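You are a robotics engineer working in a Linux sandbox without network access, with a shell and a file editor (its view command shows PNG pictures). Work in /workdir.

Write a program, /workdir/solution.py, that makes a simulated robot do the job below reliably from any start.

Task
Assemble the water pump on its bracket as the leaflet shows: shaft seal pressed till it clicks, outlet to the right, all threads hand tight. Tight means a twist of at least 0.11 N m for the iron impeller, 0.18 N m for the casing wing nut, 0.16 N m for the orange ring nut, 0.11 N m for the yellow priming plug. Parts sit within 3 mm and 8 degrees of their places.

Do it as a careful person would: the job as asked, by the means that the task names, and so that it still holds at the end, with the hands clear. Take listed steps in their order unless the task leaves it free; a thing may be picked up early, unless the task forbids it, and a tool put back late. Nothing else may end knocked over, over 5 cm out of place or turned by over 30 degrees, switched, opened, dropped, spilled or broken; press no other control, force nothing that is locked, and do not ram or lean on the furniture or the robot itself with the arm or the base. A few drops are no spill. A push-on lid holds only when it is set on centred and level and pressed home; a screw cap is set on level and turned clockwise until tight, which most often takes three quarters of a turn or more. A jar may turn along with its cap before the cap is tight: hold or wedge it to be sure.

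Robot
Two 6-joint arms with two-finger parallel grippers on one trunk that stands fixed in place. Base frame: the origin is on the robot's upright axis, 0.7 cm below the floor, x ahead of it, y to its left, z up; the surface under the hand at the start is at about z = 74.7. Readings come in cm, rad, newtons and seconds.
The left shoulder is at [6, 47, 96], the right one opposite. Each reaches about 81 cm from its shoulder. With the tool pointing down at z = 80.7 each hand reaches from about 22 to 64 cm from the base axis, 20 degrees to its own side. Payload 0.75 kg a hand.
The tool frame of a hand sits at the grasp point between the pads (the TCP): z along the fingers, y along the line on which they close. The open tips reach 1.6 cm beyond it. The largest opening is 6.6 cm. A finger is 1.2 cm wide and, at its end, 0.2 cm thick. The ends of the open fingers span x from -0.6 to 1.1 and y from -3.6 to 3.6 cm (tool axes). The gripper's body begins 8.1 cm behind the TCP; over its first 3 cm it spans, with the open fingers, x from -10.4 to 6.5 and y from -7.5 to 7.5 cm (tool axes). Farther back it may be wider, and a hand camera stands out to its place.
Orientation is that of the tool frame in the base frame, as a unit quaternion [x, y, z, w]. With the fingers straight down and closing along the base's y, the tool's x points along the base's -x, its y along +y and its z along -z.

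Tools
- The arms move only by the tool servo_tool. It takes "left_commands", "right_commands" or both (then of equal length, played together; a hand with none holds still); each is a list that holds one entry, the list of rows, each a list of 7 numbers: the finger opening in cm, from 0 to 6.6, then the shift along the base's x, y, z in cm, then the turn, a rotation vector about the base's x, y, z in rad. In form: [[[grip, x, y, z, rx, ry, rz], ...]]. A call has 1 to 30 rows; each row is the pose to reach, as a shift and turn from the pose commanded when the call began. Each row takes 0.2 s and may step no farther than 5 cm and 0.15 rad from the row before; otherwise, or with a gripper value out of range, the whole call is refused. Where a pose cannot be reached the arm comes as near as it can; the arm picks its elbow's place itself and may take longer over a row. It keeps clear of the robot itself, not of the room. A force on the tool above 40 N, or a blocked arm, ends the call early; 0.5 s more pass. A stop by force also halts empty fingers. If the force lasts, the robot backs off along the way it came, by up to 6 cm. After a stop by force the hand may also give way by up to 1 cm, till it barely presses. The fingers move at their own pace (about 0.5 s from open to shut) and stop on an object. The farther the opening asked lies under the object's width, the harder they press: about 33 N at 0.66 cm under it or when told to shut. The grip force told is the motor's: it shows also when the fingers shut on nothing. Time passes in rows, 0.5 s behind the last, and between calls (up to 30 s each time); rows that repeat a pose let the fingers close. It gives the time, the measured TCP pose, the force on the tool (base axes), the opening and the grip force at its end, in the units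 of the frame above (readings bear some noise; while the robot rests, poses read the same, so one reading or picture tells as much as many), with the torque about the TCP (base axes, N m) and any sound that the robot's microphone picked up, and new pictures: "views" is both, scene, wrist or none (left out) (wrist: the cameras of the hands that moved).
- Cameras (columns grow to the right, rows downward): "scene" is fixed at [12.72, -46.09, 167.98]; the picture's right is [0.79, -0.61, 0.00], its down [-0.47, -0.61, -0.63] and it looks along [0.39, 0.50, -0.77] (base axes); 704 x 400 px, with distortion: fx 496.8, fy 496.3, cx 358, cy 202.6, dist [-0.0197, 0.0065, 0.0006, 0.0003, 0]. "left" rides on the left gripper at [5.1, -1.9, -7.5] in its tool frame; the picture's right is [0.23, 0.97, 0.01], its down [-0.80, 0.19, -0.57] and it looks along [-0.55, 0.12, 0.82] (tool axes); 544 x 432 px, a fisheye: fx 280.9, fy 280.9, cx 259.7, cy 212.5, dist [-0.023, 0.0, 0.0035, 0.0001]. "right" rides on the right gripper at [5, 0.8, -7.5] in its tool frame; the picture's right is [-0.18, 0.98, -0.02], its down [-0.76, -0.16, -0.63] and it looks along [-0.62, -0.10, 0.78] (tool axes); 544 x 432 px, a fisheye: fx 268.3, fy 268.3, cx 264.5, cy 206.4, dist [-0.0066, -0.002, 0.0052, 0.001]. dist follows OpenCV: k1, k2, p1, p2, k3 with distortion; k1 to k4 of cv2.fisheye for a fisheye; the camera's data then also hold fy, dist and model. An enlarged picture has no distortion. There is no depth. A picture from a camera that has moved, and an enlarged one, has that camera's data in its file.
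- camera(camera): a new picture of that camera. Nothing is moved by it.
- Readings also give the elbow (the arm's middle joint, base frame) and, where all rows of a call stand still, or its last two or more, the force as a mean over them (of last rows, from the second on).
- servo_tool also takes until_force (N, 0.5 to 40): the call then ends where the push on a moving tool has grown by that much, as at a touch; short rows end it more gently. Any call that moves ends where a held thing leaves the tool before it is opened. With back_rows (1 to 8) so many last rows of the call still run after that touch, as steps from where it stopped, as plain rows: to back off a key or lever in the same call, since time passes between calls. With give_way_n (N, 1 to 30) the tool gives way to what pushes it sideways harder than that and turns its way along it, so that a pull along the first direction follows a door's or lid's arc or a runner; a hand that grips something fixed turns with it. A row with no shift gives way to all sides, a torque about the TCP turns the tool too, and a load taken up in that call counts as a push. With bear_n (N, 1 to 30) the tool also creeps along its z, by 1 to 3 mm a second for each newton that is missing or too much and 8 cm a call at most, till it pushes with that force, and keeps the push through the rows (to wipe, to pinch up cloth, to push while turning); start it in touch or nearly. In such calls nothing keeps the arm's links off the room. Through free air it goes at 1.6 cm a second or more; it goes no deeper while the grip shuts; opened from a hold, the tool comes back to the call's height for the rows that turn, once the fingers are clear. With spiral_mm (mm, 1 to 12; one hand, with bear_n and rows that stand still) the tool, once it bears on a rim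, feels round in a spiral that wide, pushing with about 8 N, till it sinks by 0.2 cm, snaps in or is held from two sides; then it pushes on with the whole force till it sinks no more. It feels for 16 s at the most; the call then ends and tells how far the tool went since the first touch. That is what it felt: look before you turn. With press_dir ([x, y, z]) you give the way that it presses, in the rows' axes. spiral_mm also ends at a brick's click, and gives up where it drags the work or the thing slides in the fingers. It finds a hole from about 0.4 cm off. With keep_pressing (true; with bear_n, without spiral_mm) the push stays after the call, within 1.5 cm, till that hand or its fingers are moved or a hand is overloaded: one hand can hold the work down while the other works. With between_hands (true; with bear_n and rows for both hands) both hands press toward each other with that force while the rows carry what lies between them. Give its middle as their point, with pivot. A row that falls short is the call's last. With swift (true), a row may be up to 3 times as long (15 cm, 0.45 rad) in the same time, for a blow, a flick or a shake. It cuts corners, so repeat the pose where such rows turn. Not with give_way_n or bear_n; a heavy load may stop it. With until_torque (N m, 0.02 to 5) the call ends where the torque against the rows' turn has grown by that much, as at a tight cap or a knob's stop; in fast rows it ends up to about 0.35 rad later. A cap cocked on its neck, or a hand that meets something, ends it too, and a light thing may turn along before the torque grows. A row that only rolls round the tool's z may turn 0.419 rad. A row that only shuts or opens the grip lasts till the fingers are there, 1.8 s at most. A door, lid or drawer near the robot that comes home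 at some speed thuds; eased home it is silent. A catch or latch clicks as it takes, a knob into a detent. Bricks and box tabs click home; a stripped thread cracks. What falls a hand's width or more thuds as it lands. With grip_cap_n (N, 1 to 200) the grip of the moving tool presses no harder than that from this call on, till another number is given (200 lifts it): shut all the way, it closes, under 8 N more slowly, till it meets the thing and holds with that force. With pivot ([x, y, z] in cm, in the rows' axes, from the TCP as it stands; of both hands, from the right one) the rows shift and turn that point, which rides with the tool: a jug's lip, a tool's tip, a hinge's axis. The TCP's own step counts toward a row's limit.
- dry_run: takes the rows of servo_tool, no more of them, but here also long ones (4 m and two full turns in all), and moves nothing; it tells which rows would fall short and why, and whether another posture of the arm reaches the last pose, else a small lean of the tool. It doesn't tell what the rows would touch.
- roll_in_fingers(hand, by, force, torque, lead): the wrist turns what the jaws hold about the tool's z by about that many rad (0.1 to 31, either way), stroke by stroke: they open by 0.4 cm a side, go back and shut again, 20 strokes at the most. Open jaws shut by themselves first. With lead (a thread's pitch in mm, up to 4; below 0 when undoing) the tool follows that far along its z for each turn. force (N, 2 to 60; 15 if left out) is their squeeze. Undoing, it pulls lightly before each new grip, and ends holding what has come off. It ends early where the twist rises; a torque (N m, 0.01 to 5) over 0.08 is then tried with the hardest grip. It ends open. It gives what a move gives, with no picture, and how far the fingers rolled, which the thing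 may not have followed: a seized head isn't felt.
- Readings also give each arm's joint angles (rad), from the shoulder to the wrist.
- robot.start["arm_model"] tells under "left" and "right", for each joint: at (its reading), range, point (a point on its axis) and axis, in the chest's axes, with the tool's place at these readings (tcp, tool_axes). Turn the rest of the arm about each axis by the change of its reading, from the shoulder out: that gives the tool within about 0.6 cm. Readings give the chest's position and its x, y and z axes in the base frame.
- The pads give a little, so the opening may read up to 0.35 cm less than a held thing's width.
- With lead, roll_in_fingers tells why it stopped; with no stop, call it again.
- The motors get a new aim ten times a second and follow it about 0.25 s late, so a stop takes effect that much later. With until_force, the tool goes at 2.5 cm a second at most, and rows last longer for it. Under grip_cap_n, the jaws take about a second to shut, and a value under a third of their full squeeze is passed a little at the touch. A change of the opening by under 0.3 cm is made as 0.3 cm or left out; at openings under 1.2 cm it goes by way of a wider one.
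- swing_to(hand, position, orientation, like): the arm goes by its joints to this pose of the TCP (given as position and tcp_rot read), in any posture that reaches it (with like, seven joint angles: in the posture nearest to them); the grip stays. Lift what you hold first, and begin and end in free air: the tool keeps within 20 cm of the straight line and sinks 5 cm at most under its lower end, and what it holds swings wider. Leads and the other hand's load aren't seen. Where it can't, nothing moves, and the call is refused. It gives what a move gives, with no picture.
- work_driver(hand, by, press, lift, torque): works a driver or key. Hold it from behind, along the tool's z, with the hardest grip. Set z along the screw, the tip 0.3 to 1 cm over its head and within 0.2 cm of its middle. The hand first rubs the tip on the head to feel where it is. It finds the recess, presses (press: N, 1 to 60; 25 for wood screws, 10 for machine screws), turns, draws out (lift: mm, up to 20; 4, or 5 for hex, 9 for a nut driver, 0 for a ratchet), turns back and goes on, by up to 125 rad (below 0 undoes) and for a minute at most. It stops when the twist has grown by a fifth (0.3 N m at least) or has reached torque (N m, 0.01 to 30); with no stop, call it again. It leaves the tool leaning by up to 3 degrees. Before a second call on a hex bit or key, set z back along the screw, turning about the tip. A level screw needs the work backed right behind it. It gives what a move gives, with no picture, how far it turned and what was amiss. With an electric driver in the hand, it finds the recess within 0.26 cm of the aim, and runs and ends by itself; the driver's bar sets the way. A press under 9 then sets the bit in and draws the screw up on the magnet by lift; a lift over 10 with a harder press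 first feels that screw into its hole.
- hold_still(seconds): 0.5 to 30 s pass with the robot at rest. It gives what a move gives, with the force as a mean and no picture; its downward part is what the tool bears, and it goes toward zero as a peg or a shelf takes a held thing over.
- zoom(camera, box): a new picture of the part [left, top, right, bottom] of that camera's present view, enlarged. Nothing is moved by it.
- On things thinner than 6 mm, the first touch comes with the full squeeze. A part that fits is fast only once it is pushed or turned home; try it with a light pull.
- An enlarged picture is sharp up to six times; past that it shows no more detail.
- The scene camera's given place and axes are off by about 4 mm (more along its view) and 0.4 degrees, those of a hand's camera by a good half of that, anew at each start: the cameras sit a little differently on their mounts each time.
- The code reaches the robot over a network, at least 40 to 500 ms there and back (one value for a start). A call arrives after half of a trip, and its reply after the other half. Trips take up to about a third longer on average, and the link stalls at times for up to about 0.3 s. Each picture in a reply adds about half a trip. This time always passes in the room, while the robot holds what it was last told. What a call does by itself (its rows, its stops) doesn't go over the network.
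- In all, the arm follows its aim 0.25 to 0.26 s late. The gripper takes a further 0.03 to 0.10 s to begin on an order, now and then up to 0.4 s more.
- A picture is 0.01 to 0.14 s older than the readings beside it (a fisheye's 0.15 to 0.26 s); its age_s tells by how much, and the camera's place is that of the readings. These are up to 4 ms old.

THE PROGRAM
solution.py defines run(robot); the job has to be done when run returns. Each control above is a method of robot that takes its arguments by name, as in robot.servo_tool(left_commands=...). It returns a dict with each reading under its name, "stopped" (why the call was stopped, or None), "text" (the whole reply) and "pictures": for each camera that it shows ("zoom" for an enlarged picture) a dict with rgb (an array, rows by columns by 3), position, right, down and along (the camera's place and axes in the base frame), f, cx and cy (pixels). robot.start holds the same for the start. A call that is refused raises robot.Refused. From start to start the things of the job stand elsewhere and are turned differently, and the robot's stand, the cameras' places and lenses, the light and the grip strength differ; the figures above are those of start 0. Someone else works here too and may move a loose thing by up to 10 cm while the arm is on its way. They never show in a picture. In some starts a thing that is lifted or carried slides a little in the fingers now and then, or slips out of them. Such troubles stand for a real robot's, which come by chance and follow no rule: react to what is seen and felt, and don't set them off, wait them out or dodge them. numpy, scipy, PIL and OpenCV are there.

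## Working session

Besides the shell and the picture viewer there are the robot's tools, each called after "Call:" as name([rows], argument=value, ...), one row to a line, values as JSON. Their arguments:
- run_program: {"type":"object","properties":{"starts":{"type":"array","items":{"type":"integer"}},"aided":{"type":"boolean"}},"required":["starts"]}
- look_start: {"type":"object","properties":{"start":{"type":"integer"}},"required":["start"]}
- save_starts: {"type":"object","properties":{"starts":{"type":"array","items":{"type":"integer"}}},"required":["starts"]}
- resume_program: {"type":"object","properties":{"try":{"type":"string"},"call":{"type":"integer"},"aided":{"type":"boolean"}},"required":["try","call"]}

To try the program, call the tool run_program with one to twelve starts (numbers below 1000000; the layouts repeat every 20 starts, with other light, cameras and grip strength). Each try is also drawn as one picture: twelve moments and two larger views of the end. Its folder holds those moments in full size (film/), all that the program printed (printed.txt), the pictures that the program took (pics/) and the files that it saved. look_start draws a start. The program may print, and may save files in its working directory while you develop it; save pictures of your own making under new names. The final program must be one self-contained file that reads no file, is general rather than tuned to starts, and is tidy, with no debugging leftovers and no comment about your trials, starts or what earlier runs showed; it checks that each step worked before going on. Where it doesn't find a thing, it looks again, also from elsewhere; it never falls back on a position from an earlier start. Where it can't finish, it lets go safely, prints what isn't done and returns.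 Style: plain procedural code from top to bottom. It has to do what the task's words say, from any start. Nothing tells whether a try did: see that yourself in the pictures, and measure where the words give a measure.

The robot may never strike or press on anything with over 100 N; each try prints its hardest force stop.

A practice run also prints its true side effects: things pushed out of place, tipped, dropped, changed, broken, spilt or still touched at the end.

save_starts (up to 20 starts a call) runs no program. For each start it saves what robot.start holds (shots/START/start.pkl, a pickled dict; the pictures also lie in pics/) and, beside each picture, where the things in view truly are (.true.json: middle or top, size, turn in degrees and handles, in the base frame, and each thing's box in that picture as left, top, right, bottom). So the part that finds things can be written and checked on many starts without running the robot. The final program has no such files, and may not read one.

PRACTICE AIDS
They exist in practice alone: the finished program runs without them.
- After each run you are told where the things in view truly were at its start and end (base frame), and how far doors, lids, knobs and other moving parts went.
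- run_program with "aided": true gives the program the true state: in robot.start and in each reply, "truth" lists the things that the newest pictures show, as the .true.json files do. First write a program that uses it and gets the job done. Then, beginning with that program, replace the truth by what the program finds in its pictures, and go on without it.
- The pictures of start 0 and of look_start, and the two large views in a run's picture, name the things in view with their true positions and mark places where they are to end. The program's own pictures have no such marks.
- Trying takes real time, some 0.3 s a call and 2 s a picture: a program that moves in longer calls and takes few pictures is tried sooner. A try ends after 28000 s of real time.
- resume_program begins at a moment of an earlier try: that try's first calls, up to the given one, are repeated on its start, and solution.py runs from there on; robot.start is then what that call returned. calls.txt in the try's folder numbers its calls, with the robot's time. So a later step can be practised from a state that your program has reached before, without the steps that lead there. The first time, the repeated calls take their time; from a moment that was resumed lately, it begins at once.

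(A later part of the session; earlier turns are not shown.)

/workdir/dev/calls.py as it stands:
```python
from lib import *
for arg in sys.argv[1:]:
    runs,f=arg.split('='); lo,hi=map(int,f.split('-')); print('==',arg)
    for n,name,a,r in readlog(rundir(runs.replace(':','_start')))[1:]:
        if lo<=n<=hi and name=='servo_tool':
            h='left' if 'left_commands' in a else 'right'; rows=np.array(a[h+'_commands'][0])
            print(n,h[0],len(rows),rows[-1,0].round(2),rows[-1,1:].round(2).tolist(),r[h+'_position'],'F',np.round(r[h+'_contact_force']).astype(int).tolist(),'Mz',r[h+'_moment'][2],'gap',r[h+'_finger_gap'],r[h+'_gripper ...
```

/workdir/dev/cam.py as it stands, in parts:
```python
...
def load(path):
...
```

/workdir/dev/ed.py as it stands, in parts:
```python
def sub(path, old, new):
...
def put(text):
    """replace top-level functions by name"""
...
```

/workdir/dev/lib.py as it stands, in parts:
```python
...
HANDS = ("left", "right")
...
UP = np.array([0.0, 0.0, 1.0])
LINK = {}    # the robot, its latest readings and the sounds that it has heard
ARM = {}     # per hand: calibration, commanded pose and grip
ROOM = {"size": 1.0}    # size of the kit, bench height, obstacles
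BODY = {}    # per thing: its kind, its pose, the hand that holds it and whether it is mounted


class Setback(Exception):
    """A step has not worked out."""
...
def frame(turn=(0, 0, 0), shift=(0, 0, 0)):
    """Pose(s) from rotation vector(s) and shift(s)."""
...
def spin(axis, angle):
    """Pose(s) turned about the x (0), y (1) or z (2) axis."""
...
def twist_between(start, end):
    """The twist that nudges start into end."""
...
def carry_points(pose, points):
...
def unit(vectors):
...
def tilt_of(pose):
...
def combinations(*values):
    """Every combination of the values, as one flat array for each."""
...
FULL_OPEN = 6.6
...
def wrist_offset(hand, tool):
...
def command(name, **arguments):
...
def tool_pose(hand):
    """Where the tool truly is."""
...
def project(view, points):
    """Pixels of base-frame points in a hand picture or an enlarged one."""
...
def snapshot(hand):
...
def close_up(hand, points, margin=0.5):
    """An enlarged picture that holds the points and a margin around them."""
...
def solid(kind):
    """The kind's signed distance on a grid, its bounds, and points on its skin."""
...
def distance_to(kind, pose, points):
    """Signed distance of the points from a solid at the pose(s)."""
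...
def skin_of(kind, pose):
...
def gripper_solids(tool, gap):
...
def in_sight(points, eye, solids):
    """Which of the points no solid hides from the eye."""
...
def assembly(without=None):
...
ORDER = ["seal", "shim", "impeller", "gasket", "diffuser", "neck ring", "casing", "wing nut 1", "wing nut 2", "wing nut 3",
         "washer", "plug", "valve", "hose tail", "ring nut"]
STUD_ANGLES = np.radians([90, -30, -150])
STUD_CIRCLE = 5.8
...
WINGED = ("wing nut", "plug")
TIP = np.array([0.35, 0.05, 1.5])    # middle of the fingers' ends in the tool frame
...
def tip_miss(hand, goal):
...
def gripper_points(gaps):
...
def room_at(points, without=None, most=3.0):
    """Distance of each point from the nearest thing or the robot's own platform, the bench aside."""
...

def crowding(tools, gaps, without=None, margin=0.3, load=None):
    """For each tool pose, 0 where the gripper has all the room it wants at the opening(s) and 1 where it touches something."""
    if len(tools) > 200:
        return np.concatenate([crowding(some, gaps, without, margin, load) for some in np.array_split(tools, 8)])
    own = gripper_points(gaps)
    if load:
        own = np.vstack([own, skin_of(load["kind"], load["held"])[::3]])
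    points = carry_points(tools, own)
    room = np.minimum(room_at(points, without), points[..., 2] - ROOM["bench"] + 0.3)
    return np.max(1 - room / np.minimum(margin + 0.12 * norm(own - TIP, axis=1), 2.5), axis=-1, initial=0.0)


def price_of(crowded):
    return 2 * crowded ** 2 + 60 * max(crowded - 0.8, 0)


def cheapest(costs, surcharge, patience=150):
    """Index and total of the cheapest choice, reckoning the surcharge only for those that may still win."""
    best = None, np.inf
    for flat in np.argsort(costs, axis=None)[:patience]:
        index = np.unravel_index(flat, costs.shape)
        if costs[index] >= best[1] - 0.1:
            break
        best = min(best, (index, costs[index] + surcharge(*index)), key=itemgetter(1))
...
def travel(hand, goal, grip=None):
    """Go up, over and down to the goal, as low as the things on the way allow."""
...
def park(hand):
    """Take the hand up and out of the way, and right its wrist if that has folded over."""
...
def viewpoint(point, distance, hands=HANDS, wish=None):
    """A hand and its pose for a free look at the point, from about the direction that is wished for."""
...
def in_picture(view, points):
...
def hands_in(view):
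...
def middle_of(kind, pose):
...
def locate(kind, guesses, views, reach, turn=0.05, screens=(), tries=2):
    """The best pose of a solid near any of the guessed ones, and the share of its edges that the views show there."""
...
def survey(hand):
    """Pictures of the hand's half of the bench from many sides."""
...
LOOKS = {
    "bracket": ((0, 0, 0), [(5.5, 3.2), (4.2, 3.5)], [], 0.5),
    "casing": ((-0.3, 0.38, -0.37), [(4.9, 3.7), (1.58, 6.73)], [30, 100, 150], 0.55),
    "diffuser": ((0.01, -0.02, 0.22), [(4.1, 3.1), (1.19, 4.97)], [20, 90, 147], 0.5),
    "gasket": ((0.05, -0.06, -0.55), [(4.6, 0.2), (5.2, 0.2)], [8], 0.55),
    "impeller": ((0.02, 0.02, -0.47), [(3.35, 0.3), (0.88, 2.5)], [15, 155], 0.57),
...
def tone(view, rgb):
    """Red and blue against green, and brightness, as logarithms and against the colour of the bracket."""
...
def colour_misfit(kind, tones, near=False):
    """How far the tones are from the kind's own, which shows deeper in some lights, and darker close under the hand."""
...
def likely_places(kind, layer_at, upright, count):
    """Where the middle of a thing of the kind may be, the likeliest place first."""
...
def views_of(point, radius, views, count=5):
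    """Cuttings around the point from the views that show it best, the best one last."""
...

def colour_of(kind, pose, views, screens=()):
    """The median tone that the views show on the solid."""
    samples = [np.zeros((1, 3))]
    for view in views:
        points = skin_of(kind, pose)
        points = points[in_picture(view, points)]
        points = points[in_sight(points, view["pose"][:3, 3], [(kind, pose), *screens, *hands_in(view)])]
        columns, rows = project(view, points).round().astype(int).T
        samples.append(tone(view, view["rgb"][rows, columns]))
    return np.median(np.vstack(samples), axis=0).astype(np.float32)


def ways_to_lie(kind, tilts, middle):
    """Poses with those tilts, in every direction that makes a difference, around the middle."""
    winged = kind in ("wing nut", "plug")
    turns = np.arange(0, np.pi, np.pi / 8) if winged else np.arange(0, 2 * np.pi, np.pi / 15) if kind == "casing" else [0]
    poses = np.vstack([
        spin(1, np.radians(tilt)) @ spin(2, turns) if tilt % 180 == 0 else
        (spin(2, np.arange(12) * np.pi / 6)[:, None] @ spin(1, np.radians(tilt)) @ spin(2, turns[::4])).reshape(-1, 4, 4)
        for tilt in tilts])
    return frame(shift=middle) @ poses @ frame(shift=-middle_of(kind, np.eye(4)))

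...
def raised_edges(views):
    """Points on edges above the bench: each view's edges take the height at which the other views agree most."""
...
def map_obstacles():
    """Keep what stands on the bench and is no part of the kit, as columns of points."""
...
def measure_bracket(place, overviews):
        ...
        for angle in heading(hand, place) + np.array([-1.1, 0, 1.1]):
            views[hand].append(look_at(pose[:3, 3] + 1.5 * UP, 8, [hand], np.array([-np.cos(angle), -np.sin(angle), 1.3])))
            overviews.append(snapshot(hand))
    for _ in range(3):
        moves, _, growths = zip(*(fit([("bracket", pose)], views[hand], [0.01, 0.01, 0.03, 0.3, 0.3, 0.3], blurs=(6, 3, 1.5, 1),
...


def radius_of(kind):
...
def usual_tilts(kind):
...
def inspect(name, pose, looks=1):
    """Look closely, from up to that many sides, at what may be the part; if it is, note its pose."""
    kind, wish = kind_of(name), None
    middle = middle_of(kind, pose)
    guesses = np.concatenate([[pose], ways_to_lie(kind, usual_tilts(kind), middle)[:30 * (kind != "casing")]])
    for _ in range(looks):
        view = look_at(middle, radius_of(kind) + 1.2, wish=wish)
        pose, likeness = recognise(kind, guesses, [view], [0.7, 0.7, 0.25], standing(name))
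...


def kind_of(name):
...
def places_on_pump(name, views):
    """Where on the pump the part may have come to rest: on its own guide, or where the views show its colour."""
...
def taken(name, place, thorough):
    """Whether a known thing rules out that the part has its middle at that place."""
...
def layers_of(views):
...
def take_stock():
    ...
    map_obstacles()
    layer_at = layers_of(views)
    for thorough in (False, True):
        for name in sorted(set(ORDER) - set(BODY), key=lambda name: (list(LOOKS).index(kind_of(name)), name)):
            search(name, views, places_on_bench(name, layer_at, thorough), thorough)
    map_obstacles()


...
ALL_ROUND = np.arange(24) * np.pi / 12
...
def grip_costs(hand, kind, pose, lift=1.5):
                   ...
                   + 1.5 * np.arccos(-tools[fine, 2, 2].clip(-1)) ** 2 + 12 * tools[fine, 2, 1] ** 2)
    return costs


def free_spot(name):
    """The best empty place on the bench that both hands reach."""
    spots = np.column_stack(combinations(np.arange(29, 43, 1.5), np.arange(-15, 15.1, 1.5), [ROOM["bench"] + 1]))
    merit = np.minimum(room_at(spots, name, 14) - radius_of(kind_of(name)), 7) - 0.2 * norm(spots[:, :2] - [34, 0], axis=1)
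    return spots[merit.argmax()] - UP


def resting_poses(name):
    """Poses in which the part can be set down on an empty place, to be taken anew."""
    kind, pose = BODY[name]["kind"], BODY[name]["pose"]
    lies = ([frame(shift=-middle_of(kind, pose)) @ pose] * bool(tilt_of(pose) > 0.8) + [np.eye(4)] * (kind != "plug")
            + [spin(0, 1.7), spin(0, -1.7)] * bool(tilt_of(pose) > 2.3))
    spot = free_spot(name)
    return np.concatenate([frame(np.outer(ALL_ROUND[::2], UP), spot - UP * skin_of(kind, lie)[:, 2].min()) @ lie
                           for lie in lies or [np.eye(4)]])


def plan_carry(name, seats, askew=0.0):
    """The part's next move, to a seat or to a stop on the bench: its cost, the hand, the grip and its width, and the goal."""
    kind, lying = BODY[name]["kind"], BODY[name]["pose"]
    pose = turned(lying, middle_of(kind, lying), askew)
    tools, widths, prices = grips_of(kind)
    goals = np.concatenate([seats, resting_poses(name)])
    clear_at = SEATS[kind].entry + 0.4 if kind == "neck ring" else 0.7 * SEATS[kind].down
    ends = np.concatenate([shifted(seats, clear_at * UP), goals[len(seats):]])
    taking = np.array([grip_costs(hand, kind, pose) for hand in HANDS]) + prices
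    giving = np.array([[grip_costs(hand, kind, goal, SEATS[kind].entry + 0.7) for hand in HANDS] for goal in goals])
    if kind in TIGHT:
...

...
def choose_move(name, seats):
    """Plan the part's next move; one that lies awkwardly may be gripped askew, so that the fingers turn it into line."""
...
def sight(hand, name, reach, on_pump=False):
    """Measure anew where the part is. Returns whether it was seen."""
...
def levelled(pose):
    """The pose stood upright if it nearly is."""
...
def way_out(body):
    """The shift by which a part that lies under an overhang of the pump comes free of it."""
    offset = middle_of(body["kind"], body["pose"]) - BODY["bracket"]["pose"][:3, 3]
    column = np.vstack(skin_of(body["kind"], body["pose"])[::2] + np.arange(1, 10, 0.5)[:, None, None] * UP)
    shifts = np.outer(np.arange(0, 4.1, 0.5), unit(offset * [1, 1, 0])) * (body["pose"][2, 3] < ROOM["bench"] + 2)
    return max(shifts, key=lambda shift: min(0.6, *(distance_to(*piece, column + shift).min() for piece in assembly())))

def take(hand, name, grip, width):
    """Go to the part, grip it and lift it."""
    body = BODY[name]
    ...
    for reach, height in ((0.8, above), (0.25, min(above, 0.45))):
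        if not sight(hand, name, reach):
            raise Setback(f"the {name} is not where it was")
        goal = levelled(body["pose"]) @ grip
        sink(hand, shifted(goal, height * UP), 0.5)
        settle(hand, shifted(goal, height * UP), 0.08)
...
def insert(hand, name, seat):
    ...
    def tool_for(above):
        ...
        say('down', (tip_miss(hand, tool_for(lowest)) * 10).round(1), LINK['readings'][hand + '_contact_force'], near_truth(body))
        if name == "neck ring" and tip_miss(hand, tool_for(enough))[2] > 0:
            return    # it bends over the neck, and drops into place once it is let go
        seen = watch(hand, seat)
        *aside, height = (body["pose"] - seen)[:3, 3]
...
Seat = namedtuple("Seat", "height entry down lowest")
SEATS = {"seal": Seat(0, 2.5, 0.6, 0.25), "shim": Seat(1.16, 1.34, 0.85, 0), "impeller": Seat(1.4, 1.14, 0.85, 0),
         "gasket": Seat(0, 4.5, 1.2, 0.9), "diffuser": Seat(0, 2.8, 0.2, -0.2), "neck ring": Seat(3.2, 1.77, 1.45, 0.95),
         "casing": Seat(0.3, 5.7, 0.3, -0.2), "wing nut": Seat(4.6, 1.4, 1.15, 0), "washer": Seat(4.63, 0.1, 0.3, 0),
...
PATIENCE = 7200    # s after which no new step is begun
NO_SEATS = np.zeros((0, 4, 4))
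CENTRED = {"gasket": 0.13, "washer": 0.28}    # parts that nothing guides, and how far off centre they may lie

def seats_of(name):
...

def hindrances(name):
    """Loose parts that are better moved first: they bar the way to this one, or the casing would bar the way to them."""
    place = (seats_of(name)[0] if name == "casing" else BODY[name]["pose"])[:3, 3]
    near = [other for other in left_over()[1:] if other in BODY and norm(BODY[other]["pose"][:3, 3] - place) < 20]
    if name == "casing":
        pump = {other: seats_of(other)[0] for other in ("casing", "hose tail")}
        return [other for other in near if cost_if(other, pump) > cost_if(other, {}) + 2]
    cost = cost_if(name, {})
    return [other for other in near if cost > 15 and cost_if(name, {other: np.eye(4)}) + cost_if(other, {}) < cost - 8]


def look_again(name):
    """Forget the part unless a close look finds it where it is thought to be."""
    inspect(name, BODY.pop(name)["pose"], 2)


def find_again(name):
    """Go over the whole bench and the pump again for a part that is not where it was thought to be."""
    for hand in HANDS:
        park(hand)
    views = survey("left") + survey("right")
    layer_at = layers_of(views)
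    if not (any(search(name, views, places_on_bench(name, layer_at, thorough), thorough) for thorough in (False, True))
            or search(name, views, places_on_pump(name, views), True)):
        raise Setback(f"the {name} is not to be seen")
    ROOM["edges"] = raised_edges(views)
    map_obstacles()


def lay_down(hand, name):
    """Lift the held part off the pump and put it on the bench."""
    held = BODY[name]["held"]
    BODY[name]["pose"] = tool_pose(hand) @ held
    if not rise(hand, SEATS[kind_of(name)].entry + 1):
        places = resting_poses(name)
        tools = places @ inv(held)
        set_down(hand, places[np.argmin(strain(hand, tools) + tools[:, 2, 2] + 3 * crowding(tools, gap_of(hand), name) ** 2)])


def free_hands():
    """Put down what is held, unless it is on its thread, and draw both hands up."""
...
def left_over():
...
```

```bash
cd /workdir/dev; ./lg '024:17' 'twist|TORQUE|strokes|REGRIP' 2380-2430 150; ./lg '024:17' 'twist|TORQUE|strokes|REGRIP' 1745-1790 150; ./lg '024:6' 'strokes' 320-627 150;  ./lg '024:6' 'twist|TORQUE|strokes|REGRIP' 580-627 150; ./lg '024:17' 'TORQUE' 1200-1235 150
```

```text
== 024_start17
2383 twist right 103 lean 6 err [-.5 -.2 1.9 .2 .7 2.7] Fz 2.80 Mz .32 gap 2.66 .98
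2385 TORQUE -.05 -.00 height .12 tilt 1 yaw 19 ([47.3, -5.0, 83.0], 19.0, 0)
2391 twist right 103 lean 6 err [.2 -.6 2.7 3.7 .9 6.2] Fz 13.90 Mz .36 gap 2.69 .53
2393 TORQUE -.05 -.00 height .13 tilt 0 yaw -164 ([47.3, -5.0, 83.0], 17.0, 0)
2397 twist right 103 lean 6 err [.1 -1. 2.5 3.9 .6 5.5] Fz 6.10 Mz .39 gap 2.69 .53
2399 TORQUE -.05 -.00 height .15 tilt 1 yaw 14 ([47.3, -5.0, 83.0], 14.0, 0)
2403 twist right 103 lean 6 err [-.5 -.8 6.6 2.8 .8 5.5] Fz -1.10 Mz .40 gap 2.69 .53
2405 TORQUE -.05 -.00 height .13 tilt 1 yaw 5 ([47.3, -5.0, 83.0], 17.0, 0)
2413 twist right 103 lean 6 err [.8 -1.2 1.8 7.2 -1. 6. ] Fz 2.40 Mz .33 gap 2.63 .34
2415 TORQUE -.05 -.00 height .09 tilt 1 yaw 176 ([47.3, -5.0, 83.0], -4.0, 0)
2422 twist right 103 lean 6 err [-.2 .4 97.2 -3. 2.8 1.7] Fz -2.00 Mz .52 gap 2.58 2.55
2424 TORQUE .60 7.46 height .12 tilt 1 yaw 169 ([47.3, -5.0, 83.0], -11.0, 0)
== 024_start17
1751 twist right 95 lean 29 err [-.1 -.8 1.2 2.7 .1 3.6] Fz 1.50 Mz .29 gap 2.58 1.01
1753 TORQUE -.10 -.00 height .04 tilt 0 yaw -26 ([57.0, -6.1, 83.0], -25.0, 0)
1760 twist right 95 lean 29 err [-.2 -.6 1.1 1.8 .2 .2] Fz 1.40 Mz .30 gap 2.58 1.09
1762 TORQUE -.10 -.00 height .07 tilt 1 yaw 153 ([57.0, -6.1, 83.0], -27.0, 0)
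1766 twist right 95 lean 29 err [.8 -1.1 -.8 5.9 -1.5 2.3] Fz 1.30 Mz -.06 gap 2.58 .87
1768 TORQUE -.10 -.00 height .06 tilt 0 yaw -30 ([57.0, -6.1, 83.0], -30.0, 0)
1774 twist right 90 lean 29 err [-.1 -.5 .6 3.6 -.1 -.4] Fz 1.20 Mz .23 gap 2.58 1.09
1776 TORQUE -.10 -.00 height .06 tilt 0 yaw -30 ([57.0, -6.1, 83.0], -30.0, 0)
1781 twist right 90 lean 29 err [-1.7 -.6 54.9 -.2 -1.2 2.7] Fz -5.30 Mz .39 gap 2.58 2.60
1783 TORQUE .43 4.77 height .09 tilt 0 yaw -62 ([57.0, -6.1, 83.0], -61.0, 0)
== 024_start6
366 strokes [60 155.] least [50 145.]
== 024_start6
581 twist right 103 lean 11 err [-.6 -.6 1.4 1.4 .8 3.2] Fz 1.80 Mz .24 gap 1.84 1.87
583 TORQUE .15 1.62 height .03 tilt 1 yaw -71 ([49.8, -6.6, 79.0], -167.0, 0)
588 twist right 103 lean 11 err [-.5 -.2 .7 -.1 .4 2.6] Fz 3.10 Mz .02 gap 1.87 1.87
590 TORQUE -.07 -.00 height .08 tilt 2 yaw -174 ([49.8, -6.6, 79.0], -167.0, 0)
596 twist right 103 lean 11 err [-.4 -.1 1.1 -.1 .4 2.4] Fz 2.70 Mz .14 gap 1.87 1.87
598 TORQUE .05 .00 height .09 tilt 2 yaw 84 ([49.8, -6.6, 79.0], -167.0, 0)
605 twist right 103 lean 11 err [-.6 -.3 1.6 -.2 .5 1.5] Fz 1.10 Mz .21 gap 1.87 1.87
607 TORQUE .12 1.15 height .09 tilt 2 yaw -17 ([49.8, -6.6, 79.0], -167.0, 0)
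614 twist right 103 lean 11 err [-.3 -.3 1.4 .1 .5 2.4] Fz 2.60 Mz .21 gap 1.84 1.87
616 TORQUE .12 2.31 height .08 tilt 2 yaw -119 ([49.8, -6.6, 79.0], -167.0, 0)
623 twist right 103 lean 11 err [-.7 -.3 1.5 .8 .7 2.6] Fz 1.80 Mz .24 gap 1.84 1.87
625 TORQUE .15 3.92 height .04 tilt 0 yaw 139 ([49.8, -6.6, 79.0], -167.0, 0)
== 024_start17
1202 TORQUE .14 .00 height -.00 tilt 0 yaw 87 ([53.1, 2.9, 83.0], 87.0, 0)
1211 TORQUE -.10 -.00 height .10 tilt 5 yaw 83 ([53.1, 2.9, 83.0], 77.0, 0)
1218 TORQUE -.19 -.00 height .01 tilt 0 yaw 26 ([53.1, 2.9, 83.0], 26.0, 0)
1231 TORQUE .52 6.23 height .00 tilt 2 yaw -31 ([53.1, 2.9, 83.0], -24.0, 0)
```

```bash
cd /workdir/dev; ./lg '024:18' '.' 550-582 140; ./lg '024:18' '.' 1359-1430 140 | tail -12;  ./lg '024:19' '.' 1502-1524 140; ./lg '024:19' '.' 1640-1700 140; ./lg '024:17' '.' 440-470 140; ./lg '024:11' '.' 2103-2200 140 | tail -14
```

```text
== 024_start18
550 SEATED diffuser [-.6 -.6 0 -.1 -.4 .9] ([49.8, -8.5, 79.4], 164.0, 0)
550 STATE neck ring mount
550 plan neck ring .00 ('right', True, ([34., 34.]), (.6)) 3.85 
553 sight neck ring [-.26 -.08 0 -1.22 -1.06 -.01] .02
562 sight neck ring [.2 .15 0 .33 .51 -.11] -.02
565 !! (right hand): F 42 N 
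570 at grip [-1.48 .61 -9.36] 24.10
571 gap .40 .64 .10
573 watch [-6.8 -46. 5.2 -6.1 -2.6 5.2] -.55 .48
573 SETBACK the neck ring is not seen in the fingers
1404 twist right 160 lean 11 err [.6 -.2 .2 2.2 -1.8 8.8] Fz 1.00 Mz .12 gap 1.45 1.15
1406 sight wing nut 2 [-7.9 2.26 -23.63 .25 -1.57 -2.5 ] -.26
1408 sight wing nut 2 [2.23 .54 -.68 -2.55 2.11 -4.9 ] -.82
1408 TORQUE .00 -.00 height .40 tilt 0 yaw 145 ([51.2, -2.9, 82.2], -150.0, 0)
1415 REGRIP failed .53 2.79 [.62 -.1 -.72]
1417 sight wing nut 2 [-6.82 1.4 -48.19 -1.41 -1.27 -3.54] -.63
1419 sight wing nut 2 [2.13 -4.84 -68.16 -.5 2.76 -6.5 ] -.57
1419 TORQUE .00 0 height .40 tilt 0 yaw 145 ([51.2, -2.9, 82.2], -150.0, 0)
1419 SETBACK the wing nut 2 is not on its thread
1424 inspect wing nut 2 [53.65 -11.77 8.03] tilt 8.03 -.74
1427 inspect wing nut 2 [54.13 -12.39 8.75] tilt 3.10 -.47
1427 STATE wing nut 2 find_again
== 024_start19
1502 SEATED wing nut 2 [-1.5 -.2 0 -.7 .7 .9] ([53.4, -14.6, 82.0], 50.0, 0)
1502 STATE wing nut 3 mount
1502 plan wing nut 3 .00 ('right', True, ([33., 69.]), (2.8)) 18.55 
1502 plan wing nut 3 .25 ('right', True, ([33., 69.]), (2.8)) 16.83 
1502 plan wing nut 3 -.25 ('right', False, ([5., 5.]), (2.8)) 25.67 
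1502 plan wing nut 3 .55 ('right', True, ([33., 69.]), (2.8)) 15.87 
1502 plan wing nut 3 -.55 ('right', True, ([33., 69.]), (2.8)) 17.25 
1504 sight wing nut 3 [-.5 -1.31 -.66 -.51 .2 -.2 ] .18
1509 sight wing nut 3 [-.16 -.12 -.26 -.28 .22 .16] .20
1513 at grip [-.68 .23 -2.76] 11.20
1514 gap 2.77 2.85 33.00
1515 !! (right hand): the held thing left the tool
1515 SETBACK the wing nut 3 does not come up
1520 inspect wing nut 3 [31.69 -2.97 .02] tilt 7.67 -.24
1523 inspect wing nut 3 [32.45 -2.67 .13] tilt 4.14 -.23
1523 STATE wing nut 3 find_again
== 024_start19
1645 inspect wing nut 3 [52.04 48.02 1.28] tilt 2.89 -.22
1648 inspect wing nut 3 [53.86 53.07 1.3 ] tilt 3.05 -.18
1651 inspect wing nut 3 [52.08 48.03 1.29] tilt 3.26 -.21
1655 inspect wing nut 3 [32.15 -1.64 .73] tilt 98.30 .13
1655 STATE wing nut 3 mount
1655 plan wing nut 3 .00 ('right', True, ([33., 69.]), (2.8)) 9.97 
1657 sight wing nut 3 [.88 .35 .45 .32 1.02 -1.03] .15
1664 sight wing nut 3 [-.37 -.3 -.23 -.94 .02 .4 ] .14
1669 at grip [-.52 -.46 -2.95] 9.70
1670 gap 2.77 2.85 32.80
1671 !! (right hand): the held thing left the tool
1671 SETBACK the wing nut 3 does not come up
1676 inspect wing nut 3 [32.14 -1.12 .65] tilt 98.19 .13
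1676 STATE wing nut 3 mount
1676 plan wing nut 3 .00 ('right', True, ([32., 69.]), (2.8)) 16.28 
1676 plan wing nut 3 .25 ('right', True, ([32., 69.]), (2.8)) 17.75 
1676 plan wing nut 3 -.25 ('right', True, ([32., 69.]), (2.8)) 16.28 
1676 plan wing nut 3 .55 ('right', False, ([4., 4.]), (2.8)) 18.80 
1676 plan wing nut 3 -.55 ('right', True, ([32., 69.]), (2.8)) 16.29 
1678 sight wing nut 3 [.76 .22 .21 .11 .32 -.13] .16
1685 sight wing nut 3 [-.03 -.15 .18 -.53 -.11 .24] .14
1690 at grip [.23 -1.16 -3.06] 9.50
1691 gap 2.78 2.85 32.50
1693 watch [.3 0 .2 -1. -.1 .4] .13 -.03
1695 watch [.3 -.5 .1 -.1 0 -.1] .19 sway [1.5 -.4 -.9] off [-1.1 .3 .7 -3.9 -1.8 26.6]
1700 watch [-.3 -.1 -.1 .1 0 -.2] .16 sway [1.4 -.9 -1. ] off [0 -.1 -.2 -.4 .1 16.9]
== 024_start17
441 inspect shim [48.04 -20.8 1. ] tilt .28 .13
441 STATE shim mount
441 plan shim .00 ('right', True, ([23., 23.]), (2.2)) 1.97 
443 sight shim [-.28 -.15 0 1.13 -.04 -1.99] .10
455 sight shim [0 .23 0 -.61 -.38 1.36] .10
463 at grip [-.92 -.79 -5.89] 21.60
464 gap .00 2.16 22.80
464 SETBACK the fingers have missed the shim
469 inspect shim [47.83 -21.21 .99] tilt .30 .12
469 STATE shim mount
469 plan shim .00 ('right', True, ([23., 23.]), (2.2)) 1.72 
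2133 STATE wing nut 2 mount
2133 plan wing nut 2 .00 ('left', True, ([23., 23.]), (1.2)) 1.52 
2136 sight wing nut 2 [.29 -.11 -.24 1.17 -.2 .01] .16
2140 sight wing nut 2 [-.02 .27 -.21 -.29 .41 -.1 ] .13
2150 at grip [.89 -.62 1.1 ] 2.50
2151 gap 1.18 1.22 32.80
2153 watch [.2 -.9 .6 -1.7 .4 .1] .12 -.01
2155 watch [.7 0 -.2 -.2 -.1 .4] .20 sway [.6 .7 1.6] off [-.5 .4 -.1 .3 -1. 27.6]
2159 watch [-.2 .5 0 .2 0 -.4] .19 sway [.1 1.3 1.6] off [.8 .3 0 .6 0 17.7]
2167 aligned [.8 .4 -.6]
2174 down [.5 .5 -6.9] [5.4, -7.2, 10.3] ([53.2, 4.7, 84.1], 142.0, 0)
2175 watch [-2.1 34.9 -23.2 -3.9 5.7 -7.2] -.01 sway [.8 1.3 1.1] off [4.4 35.3 22.5 1.4 4.6 15.7]
2176 !! (left hand): the held thing left the tool
2196 SETBACK the wing nut is not seen in the fingers
```

```bash
cd /workdir/dev; python3 sh.py 330 5 024:18=553,562,573,1395-1408 024:17=455 024:19=1509,1664; python3 calls.py 024:18=560-571 | cut -c1-130; python3 calls.py 024:17=454-464 | cut -c1-130; ./lg '024:18' '.' 1385-1404 160;  ./lg '024:18' 'inspect' 1430-1640 140 | tail -3
```

```text
9
== 024:18=560-571
560 r 1 1.64 [0.09, -0.01, 0.16, 0.01, 0.01, -0.01] [61.83, -13.82, 76.05] F [-14, -10, 1] Mz 0.39 gap 1.6 0.0
561 r 1 1.64 [0.12, -0.07, 0.08, 0.0, 0.0, -0.01] [61.83, -13.77, 76.1] F [-14, -10, 2] Mz 0.51 gap 1.6 0.0
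563 r 1 1.64 [-0.07, -0.08, -0.92, 0.0, 0.0, -0.01] [61.86, -13.79, 76.08] F [-19, -14, 12] Mz 1.1 gap 1.6 0.1
564 r 1 1.64 [-0.02, 0.02, -0.51, 0.0, -0.0, -0.01] [61.94, -13.8, 76.11] F [-25, -20, 20] Mz 1.89 gap 1.6 0.0
565 r 1 1.64 [-0.03, -0.0, -0.47, 0.01, -0.0, -0.01] [61.93, -13.74, 76.17] F [-7, -4, 1] Mz 0.0 gap 1.6 0.1
566 r 1 1.64 [0.01, -0.05, -0.51, 0.01, 0.0, -0.03] [61.99, -13.8, 76.14] F [-7, -7, 9] Mz 0.81 gap 1.6 0.0
567 r 1 1.64 [-0.06, 0.01, -0.47, 0.01, 0.01, -0.02] [62.03, -13.83, 76.16] F [-3, -6, 14] Mz 1.57 gap 1.6 0.0
568 r 1 1.64 [-0.11, 0.05, -0.49, 0.01, 0.01, -0.02] [62.02, -13.83, 76.14] F [-11, -10, 16] Mz 1.68 gap 1.6 0.0
569 r 1 1.64 [-0.11, 0.04, -0.47, 0.01, 0.01, -0.01] [62.06, -13.84, 76.15] F [-17, -16, 24] Mz 2.33 gap 1.6 0.1
570 r 1 1.64 [-0.14, 0.06, -0.14, 0.01, 0.01, -0.01] [62.06, -13.83, 76.15] F [-21, -19, 24] Mz 2.15 gap 1.6 0.1
571 r 2 0.31 [0.0, 0.0, 0.0, 0.0, 0.0, 0.0] [62.06, -13.83, 76.15] F [-22, -18, 25] Mz 2.26 gap 0.4 0.1
== 024:17=454-464
454 r 1 3.16 [-0.08, -0.12, -0.14, -0.0, 0.01, -0.0] [48.34, -20.79, 77.67] F [-10, -5, 16] Mz 0.25 gap 3.14 0.1
456 r 1 3.16 [-0.18, -0.18, -0.22, -0.01, 0.01, 0.0] [48.34, -20.79, 77.66] F [-4, -2, 16] Mz 0.19 gap 3.14 0.0
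457 r 1 3.16 [-0.16, -0.17, -0.19, -0.0, 0.01, 0.0] [48.34, -20.79, 77.66] F [1, 3, 18] Mz -0.06 gap 3.14 0.0
458 r 1 3.16 [-0.11, -0.13, -0.14, -0.0, 0.0, 0.0] [48.33, -20.81, 77.66] F [3, 5, 17] Mz -0.08 gap 3.16 0.1
459 r 1 3.16 [-0.1, -0.11, -0.14, -0.0, 0.0, 0.0] [48.33, -20.81, 77.66] F [-3, 0, 19] Mz 0.1 gap 3.16 0.0
460 r 1 3.16 [-0.1, -0.11, -0.14, -0.0, 0.0, 0.0] [48.33, -20.83, 77.65] F [0, 3, 20] Mz 0.08 gap 3.19 0.0
461 r 1 3.16 [-0.1, -0.1, -0.13, -0.0, 0.01, 0.0] [48.33, -20.84, 77.65] F [2, 4, 20] Mz 0.07 gap 3.22 0.3
462 r 1 3.16 [-0.1, -0.08, -0.13, -0.0, 0.01, 0.0] [48.32, -20.85, 77.65] F [-3, 0, 20] Mz 0.17 gap 3.25 0.8
463 r 1 3.16 [-0.09, -0.08, -0.19, -0.0, 0.01, 0.0] [48.32, -20.85, 77.65] F [1, 4, 22] Mz -0.05 gap 3.25 1.1
464 r 2 0.0 [0.0, 0.0, 0.0, 0.0, 0.0, 0.0] [48.08, -20.61, 77.31] F [7, 9, 17] Mz 0.02 gap 0.0 22.8
== 024_start18
1391 down [.2 .8 -6.1] [-6.1, -4.3, 10.7] ([54.1, -12.4, 82.8], 41.0, 0)
1392 watch [-4.4 -.5 1.8 0 .4 -.1] -.05 sway [-.5 .5 .1] off [2.9 4.2 -.6 -.7 -.6 6. ]
1392 strokes [-5. 165.] least [-5. 135.]
1393 twist right 100 lean 18 err [0 -1.6 .6 -.5 .5 2. ] Fz -.30 Mz .15 gap 1.12 1.10
1395 TORQUE .02 -.00 height .40 tilt 4 yaw -55 ([54.1, -12.4, 82.7], -62.0, 0)
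1396 !! right hand (row 1: joint 2 at its end (1 is at the shoulder); short by .7 c
1404 twist right 160 lean 11 err [.6 -.2 .2 2.2 -1.8 8.8] Fz 1.00 Mz .12 gap 1.45 1.15
== 024_start18
1549 inspect wing nut 2 [58.75 -19.27 .11] tilt .40 .18
```

View /workdir/dev/m.png

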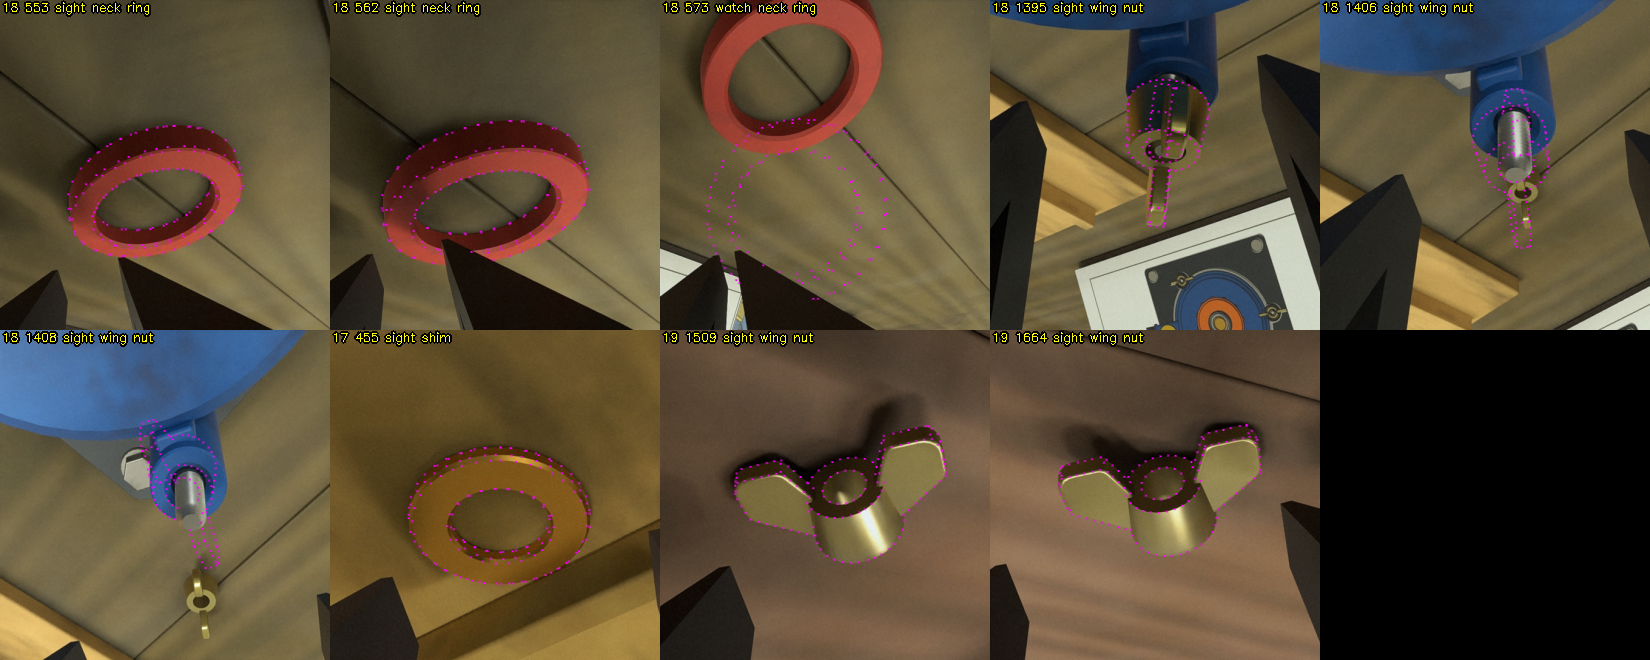

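```bash
cd /workdir/dev; cat > p2.py <<'E'
from ed import *
sub('10','''ROOM = {"size": 1.0}    # size of the kit, bench height, obstacles
''','''ROOM = {"size": 1.0}    # size of the kit, bench height, obstacles
PAST = {"grips": [], "mistakes": [], "places": {}}    # grips tried, things mistaken for parts, where lost parts last were
''')
# neck ring
sub('60','"neck ring": Seat(3.2, 1.77, 1.45, 0.95)','"neck ring": Seat(3.2, 1.77, 2.05, 1.72)')
sub('60','CENTRED = {"gasket": 0.13, "washer": 0.28}    # parts that nothing guides, and how far off centre they may lie','CENTRED = {"gasket": 0.13, "neck ring": 0.22, "washer": 0.28}    # parts that are let go unguided: how far off centre they may lie')
sub('45','''        if name == "neck ring" and tip_miss(hand, tool_for(enough))[2] > 0:
            return    # it bends over the neck, and drops into place once it is let go
''','')
# outlet
put('''
def colour_of(kind, pose, views, screens=()):
    """The median tone that the views show on the solid."""
    return np.median(tones_at(skin_of(kind, pose), views, [(kind, pose), *screens]), axis=0)


def outlet_shown(pose, views, screens):
    """How many more points are blue than not where a casing at that pose has its outlet."""
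    outlet = skin_of("casing", pose)[solid("casing")["skin"][:, 1] < -5.5]
    return np.sign(tones_at(outlet, views, [("casing", pose), *screens]) @ [-1, 1, 0] - 0.35).sum()


def recognise(kind, guesses, views, reach, screens, turn=0.2, tries=2):
    """The best pose near the guesses, and how much better than a doubtful likeness the thing there is (in shape and colour)."""
    pose, support = locate(kind, guesses, views, reach, turn, screens, tries)
    if kind == "casing":    # its three lugs fit a third of a turn off as well
        pose = max(pose @ spin(2, ALL_ROUND[::8]), key=lambda third: outlet_shown(third, views, screens))
    near = views[0].get("model") != "fisheye"
    misfit = colour_misfit(kind, colour_of(kind, pose, views, screens * near), near)
    return pose, support - LOOKS[kind][3] - 0.01 * min(misfit, 15)
''')
sub('35','def colour_of(','''def tones_at(points, views, solids):
    """The tones that the views show at those of the points which the solids leave in sight."""
    samples = [np.zeros((1, 3), np.float32)]
    for view in views:
        shown = points[in_picture(view, points)]
        shown = shown[in_sight(shown, view["pose"][:3, 3], [*solids, *hands_in(view)])]
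        columns, rows = project(view, shown).round().astype(int).T
        samples.append(tone(view, view["rgb"][rows, columns]))
    return np.vstack(samples)


def colour_of(''')
sub('45','''        if not sight(hand, name, reach):
            raise Setback(f"the {name} is not where it was")
        goal = levelled(body["pose"]) @ grip
''','''        seen = sight(hand, name, reach)
        goal = levelled(body["pose"]) @ grip
        if not seen or norm(twist_between(tool_pose(hand), goal)[:3]) > 0.45:
            raise Setback(f"the {name} is not where it was")
''')
sub('45','''    offset = middle_of(body["kind"], body["pose"]) - BODY["bracket"]["pose"][:3, 3]
''','''    offset = (middle_of(body["kind"], body["pose"]) - BODY["bracket"]["pose"][:3, 3]) * [1, 1, 0]
    if body["kind"] == "gasket" and norm(offset) < 1.3:
        return -1.3 * offset
''')
sub('45','unit(offset * [1, 1, 0]))','unit(offset))')
# studs
put('''
def crowding(tools, gaps, without=None, margin=0.3, load=None):
    """For each tool pose, 0 where the gripper has all the room it wants at the opening(s) and 1 where it touches something."""
    if len(tools) > 200:
        return np.concatenate([crowding(some, gaps, without, margin, load) for some in np.array_split(tools, 8)])
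    own = gripper_points(gaps)
    if load:
        own = np.vstack([own, skin_of(load["kind"], load["held"])[::3]])
    points = carry_points(tools, own)
    studs = carry_points(inv(tools) @ BODY["bracket"]["pose"], STUD_ENDS * ROOM["size"])
    rooms = [(own, np.minimum(room_at(points, without), points[..., 2] - ROOM["bench"] + 0.3)),
             *((studs, distance_to(*piece, studs) - 0.25) for piece in gripper_solids(np.eye(4), np.max(gaps)))]
    return np.max([np.max(1 - room / np.minimum(margin + 0.12 * norm(spots - TIP, axis=-1), 2.5), axis=-1, initial=0.0)
                   for spots, room in rooms], axis=0)


def look_at(point, radius, hands=HANDS, wish=None):
    """Take a hand's camera to where it sees that far round the point. Returns the hand."""
    hand, tool = viewpoint(point, 15 + radius, hands, wish)
    travel(hand, tool, FULL_OPEN)
    command("hold_still", seconds=0.5)
    return hand
''')
sub('15','PORT = ','STUD_ENDS = np.vstack(carry_points(spin(2, STUD_ANGLES), [[STUD_CIRCLE, 0, height] for height in (5.75, 5, 4.2)]))\nPORT = ')
sub('38','''            views[hand].append(look_at(pose[:3, 3] + 1.5 * UP, 8, [hand], np.array([-np.cos(angle), -np.sin(angle), 1.3])))
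''','''            look_at(pose[:3, 3] + 1.5 * UP, 8, [hand], np.array([-np.cos(angle), -np.sin(angle), 1.3]))
            views[hand].append(close_up(hand, pose[:3, 3] + 1.5 * UP, 8))
''')
sub('38','''    middle = middle_of(kind, pose)
    guesses''','''    middle, radius = middle_of(kind, pose), radius_of(kind) + 1.2
    guesses''')
sub('38','view = look_at(middle, radius_of(kind) + 1.2, wish=wish)','view = close_up(look_at(middle, radius, wish=wish), middle, radius)')
# casing's weight, grips tried
sub('40','''    return costs


def free_spot''','''    if kind == "casing":    # it is too heavy to lift at full stretch
        stretch = norm(tools[:, :2, 3] - ARM[hand]["shoulder"][:2], axis=1) + 1.3 * norm(wrist_offset(hand, tools), axis=1)
        costs += np.where(stretch < 142, 0.1 * np.maximum(stretch - 135, 0) ** 2, np.inf)
    return costs


def free_spot''')
put('''
def free_spot(name):
    """The best empty place on the bench that both hands reach."""
    spots = np.column_stack(combinations(np.arange(29, 43, 1.5), np.arange(-15, 15.1, 1.5), [ROOM["bench"] + 1]))
    stretch = np.max([norm(spots[:, :2] - ARM[hand]["shoulder"][:2], axis=1) for hand in HANDS], axis=0)
    merit = np.minimum(room_at(spots, name, 14) - radius_of(kind_of(name)), 7) - 0.2 * norm(spots[:, :2] - [34, 0], axis=1)
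    return spots[np.argmax(merit - 3 * np.maximum(stretch - 65, 0) * (name == "casing"))] - UP


def resting_poses(name):
    """Poses in which the part can be set down on an empty place, to be taken anew."""
    kind, pose = BODY[name]["kind"], BODY[name]["pose"]
    lies = ([frame(shift=-middle_of(kind, pose)) @ pose] * bool(tilt_of(pose) > 0.8) + [np.eye(4)] * (kind != "plug")
            + [spin(0, 1.7), spin(0, -1.7)] * bool(tilt_of(pose) > 2.3))
    spot = free_spot(name)
    poses = np.concatenate([frame(np.outer(ALL_ROUND[::2], UP), spot - UP * skin_of(kind, lie)[:, 2].min()) @ lie
                            for lie in lies or [np.eye(4)]])
    room = room_at(skin_of(kind, poses), name, 0.8).min(1)
    return poses[room > room.max() - 0.3]


def staleness(name, tools):
    """For each tool pose, how like it is to those with which the part has been tried before."""
    return sum(np.maximum(1 - norm((tools - tried) * [0.9, 0.9, 0.9, 0.2], axis=(1, 2)), 0)
               for other, tried in PAST["grips"] if other == name)
''')
sub('40','for hand in HANDS]) + prices\n    giving','for hand in HANDS]) + prices + 3 * staleness(name, pose @ tools)\n    giving')
sub('60','''    take(hand, name, grip, width)
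    if any''','''    PAST["grips"].append((name, BODY[name]["pose"] @ grip))
    take(hand, name, grip, width)
    if any''')
put('''
def hindrances(name):
    """Loose parts that are better moved first: they bar the way to this one, or the casing would bar the way to them."""
    seats = seats_of(name)
    place = (seats[0] if name == "casing" else BODY[name]["pose"])[:3, 3]
    near = [other for other in left_over()[1:] if other in BODY and norm(BODY[other]["pose"][:3, 3] - place) < 20]
    if name == "casing":
        pump = {other: seats_of(other)[0] for other in ("casing", "hose tail")}
        due = np.allclose(choose_move(name, seats)[-1], seats[0])
        return [other for other in near if due and cost_if(other, pump) > cost_if(other, {}) + 2]
    cost = cost_if(name, {})
    return [other for other in near if cost > 15 and cost_if(name, {other: np.eye(4)}) + cost_if(other, {}) < cost - 8]


def look_again(name):
    """Forget the part unless a close look finds it where it is thought to be."""
    PAST["places"][name] = BODY[name]["pose"][:3, 3]
    inspect(name, BODY.pop(name)["pose"], 2)


def find_again(name):
    """Look for a lost part from all sides of the place where it last was, and then all over the bench."""
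    pump = BODY["bracket"]["pose"][:3, 3]
    point = np.r_[PAST["places"].get(name, pump)[:2], ROOM["bench"] + 2]
    views = [snapshot(look_at(point, 7, wish=np.array([np.cos(angle), np.sin(angle), 1.8])))
             for angle in len(PAST["mistakes"]) + ALL_ROUND[::4]]
    if name in PAST["places"] and (search_bench([name], views, point)
                                   or norm(point - pump) < 12 and search(name, views, places_on_pump(name, views), True)):
        return
    for hand in HANDS:
        park(hand)
    views += survey("left") + survey("right")
    if not (search_bench([name], views) or search(name, views, places_on_pump(name, views), True)):
        raise Setback(f"the {name} is not to be seen")
    ROOM["edges"] = raised_edges(views)
    map_obstacles()


def search(name, views, places, thorough):
    """Go through the places where the views may show the part until a close look bears one out."""
    kind, doubtful = kind_of(name), []
    tilts = sorted({*usual_tilts(kind), *LOOKS[kind][2] * thorough})

    def bears_out(pose, looks):
        if not inspect(name, pose, looks):
            PAST["mistakes"].append((kind, middle_of(kind, pose)))
        return name in BODY

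    for place in places:
        if not (cuttings := views_of(place, radius_of(kind) + 1.5, views)):
            continue
        pose, likeness = recognise(kind, ways_to_lie(kind, tilts, place), cuttings, [1.2, 1.2, 0.7], assembly())
        middle = middle_of(kind, pose)
        likeness -= 0.05 * sum(other == kind and norm(spot - middle) < 1.5 for other, spot in PAST["mistakes"])
        if likeness > -0.06 and not taken(name, middle, thorough):
            if likeness < 0.06:
                doubtful.append((-likeness, pose))
            elif bears_out(pose, 2):
                return True
    return any(bears_out(pose, 1 + thorough) for _, pose in sorted(doubtful, key=itemgetter(0))[:3])


def places_on_bench(name, layer_at, thorough):
    """The likeliest places for the part at which no known thing stands."""
    kind, places = kind_of(name), []
    orders = [False, True] if kind in WINGED else [True, False][:1 + thorough]
    for place in np.stack([likely_places(kind, layer_at, upright, 80) for upright in orders], 1).reshape(-1, 3):
        if all(norm(place - other) > 0.8 for other in places) and not taken(name, place, thorough):
            places.append(place)
    return places


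def search_bench(names, views, around=None):
    """Look for the parts, all over or around a point: first as they mostly lie, then lying any way. Returns whether all are found."""
    layer_at = layers_of(views)
    for thorough, count in ((False, 70), (True, 20)):
        for name in [name for name in names if name not in BODY]:
            places = places_on_bench(name, layer_at, thorough)
            if around is not None:
                places = [place for place in places if norm(place - around) < 15][:count // 3]
            search(name, views, places[:count], thorough)
    return all(name in BODY for name in names)


def assemble():
    """Mount the parts in the leaflet's order; after a setback, look where things are and try anew."""
    tries = dict.fromkeys(ORDER, 0)
    while (due := left_over()) and tries[due[0]] < 12 and LINK["readings"]["t"] < PATIENCE:
        name, step = due[0], mount
        if missing := [other for other in due if other not in BODY and (other == name or not tries[other])]:
            name, step = missing[0], find_again
        elif movable := [other for other in hindrances(name) if tries[other] < 3]:
            name, step = movable[0], carry
        tries[name] += 1
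        dump(f'{name} {step.__name__}')
        if not attempt(step, name):
            attempt(free_hands)
            if name in BODY:
                attempt(look_again, name)
            if due[0] == "plug" and not ("plug" in BODY and on_guide("plug")):
                attempt(check_washer)
''')
sub('38','''    layer_at = layers_of(views)
    for thorough in (False, True):
        for name in sorted(set(ORDER) - set(BODY), key=lambda name: (list(LOOKS).index(kind_of(name)), name)):
            search(name, views, places_on_bench(name, layer_at, thorough), thorough)
''','''    search_bench(sorted(ORDER, key=lambda name: list(LOOKS).index(kind_of(name))), views)
''')
E
python3 p2.py; ./b e10; cat t_plan.py; cat t_cov.py; sed -n '/def fake_layout/,/^def [a-z_]*(/p' offline.py
```

```text
from lib import *
import lib
lib.say=lambda *a:None
for k in map(int,sys.argv[1:]):
    fake_layout(k,k*1.0)
    if 'bracket' not in BODY: print(k,'no gasket'); continue
    out=[]; t0=time.time(); ov=[]
    for name in ORDER:
        kind=kind_of(name); seat=seats_of(name)[0]
        if name not in BODY: BODY[name]=dict(kind=kind,pose=frame(shift=free_spot(name)),hand=None,mounted=False)
        s=name[:4]+name[-1]*(kind!=name)+':'
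        for o in hindrances(name):
            m=choose_move(o,NO_SEATS); BODY[o]['pose']=m[4]; ov.append(f'{name[:4]}>{o}:{m[0]:.0f}')
        for hop in range(3):
            c,hand,grip,w,goal=choose_move(name,seats_of(name)); s+=f'{hand[0]}{c:.0f}'
            if c>55 or norm((goal-seat)[:3,3])<1: break
            BODY[name]['pose']=goal
        if kind in TIGHT:
            L=np.array([stroke_lengths(h,name,seat[:3,3]) for h in HANDS]); m=np.degrees(np.where(L>0,L-idle_turns(kind),-1.7).max(2))
            s+=f'({m.max(0).min():.0f}-{m.max():.0f})'*bool(m.max(0).min()<30)
        if c>6 or hop>1 or '(' in s or kind=='plug' or len(s)>9+(kind!=name): out.append(s)
        BODY[name].update(mounted=True,pose=seat)
    print(k,BODY['bracket']['pose'][:2,3].round(),*out,ov,f'{time.time()-t0:.0f}s',flush=True)
from lib import *
import lib
lib.say=lambda *a:None
exec(os.environ.get('X',''))
for k in map(int,sys.argv[1:]):
    fake_layout(k,k*1.0)
    for name in ORDER:
        kind=kind_of(name); seat=seats_of(name)[0]
        BODY[name]=dict(kind=kind,pose=seat,hand=None,mounted=True)
        if kind in WINGED:
            L=np.array([stroke_lengths(h,name,seat[:3,3]) for h in HANDS]); m=np.degrees(np.where(L>0,L-idle_turns(kind),-1.7).max(2))[:,:36]
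            if m.max(0).min()<20:
                print(k,name[-4:],seat[:2,3].round(),np.degrees(L.max((1,2))).round(),*[''.join('.' if x<-90 else '-' if x<1 else str(min(9,int(x/10))) for x in r) for r in m],flush=True)
def fake_layout(k, plug_dir=0.0):
    begin(Fake(pickle.load(open(f'/workdir/shots/{k}/start.pkl', 'rb')))); BODY.clear(); T = truth_of(k); n = 0
    ROOM.update(size=1.0, bench=np.percentile([t['foot_top_z'][0] for t in T if 'foot_top_z' in t], 25), obstacles=KDTree(np.zeros((1, 3))))
    for t in T:
        kind = KINDS.get(t['name']); yaw = np.radians(t.get('yaw', 0) + 90)
        if 'spanner' in t['name']: ROOM['obstacles'] = KDTree(np.array(t['centre']) + np.column_stack(combinations([-1.5, 0, 1.5], [-1.5, 0, 1.5], np.arange(-4, 4.6))))
        if not kind: continue
        R = spin(2, plug_dir) @ spin(1, QUARTER) if kind == 'plug' else spin(2, yaw)
        pose = frame(shift=t['centre']) @ R @ frame(shift=-(solid(kind)['low'] + solid(kind)['high']) / 2)
        n += kind == 'wing nut'
        BODY[kind + f' {n}' * (kind == 'wing nut')] = dict(kind=kind, pose=pose, hand=None, mounted=False)
        if kind == 'gasket':
            BODY['bracket'] = dict(kind='bracket', hand=None, mounted=True, pose=frame(UP * yaw, [*t['centre'][:2], ROOM['bench'] + 3.25]) @ frame(shift=[-9.2, 19.6, 0]))
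def views_from(run, a=0, b=10**9, count=30):
```

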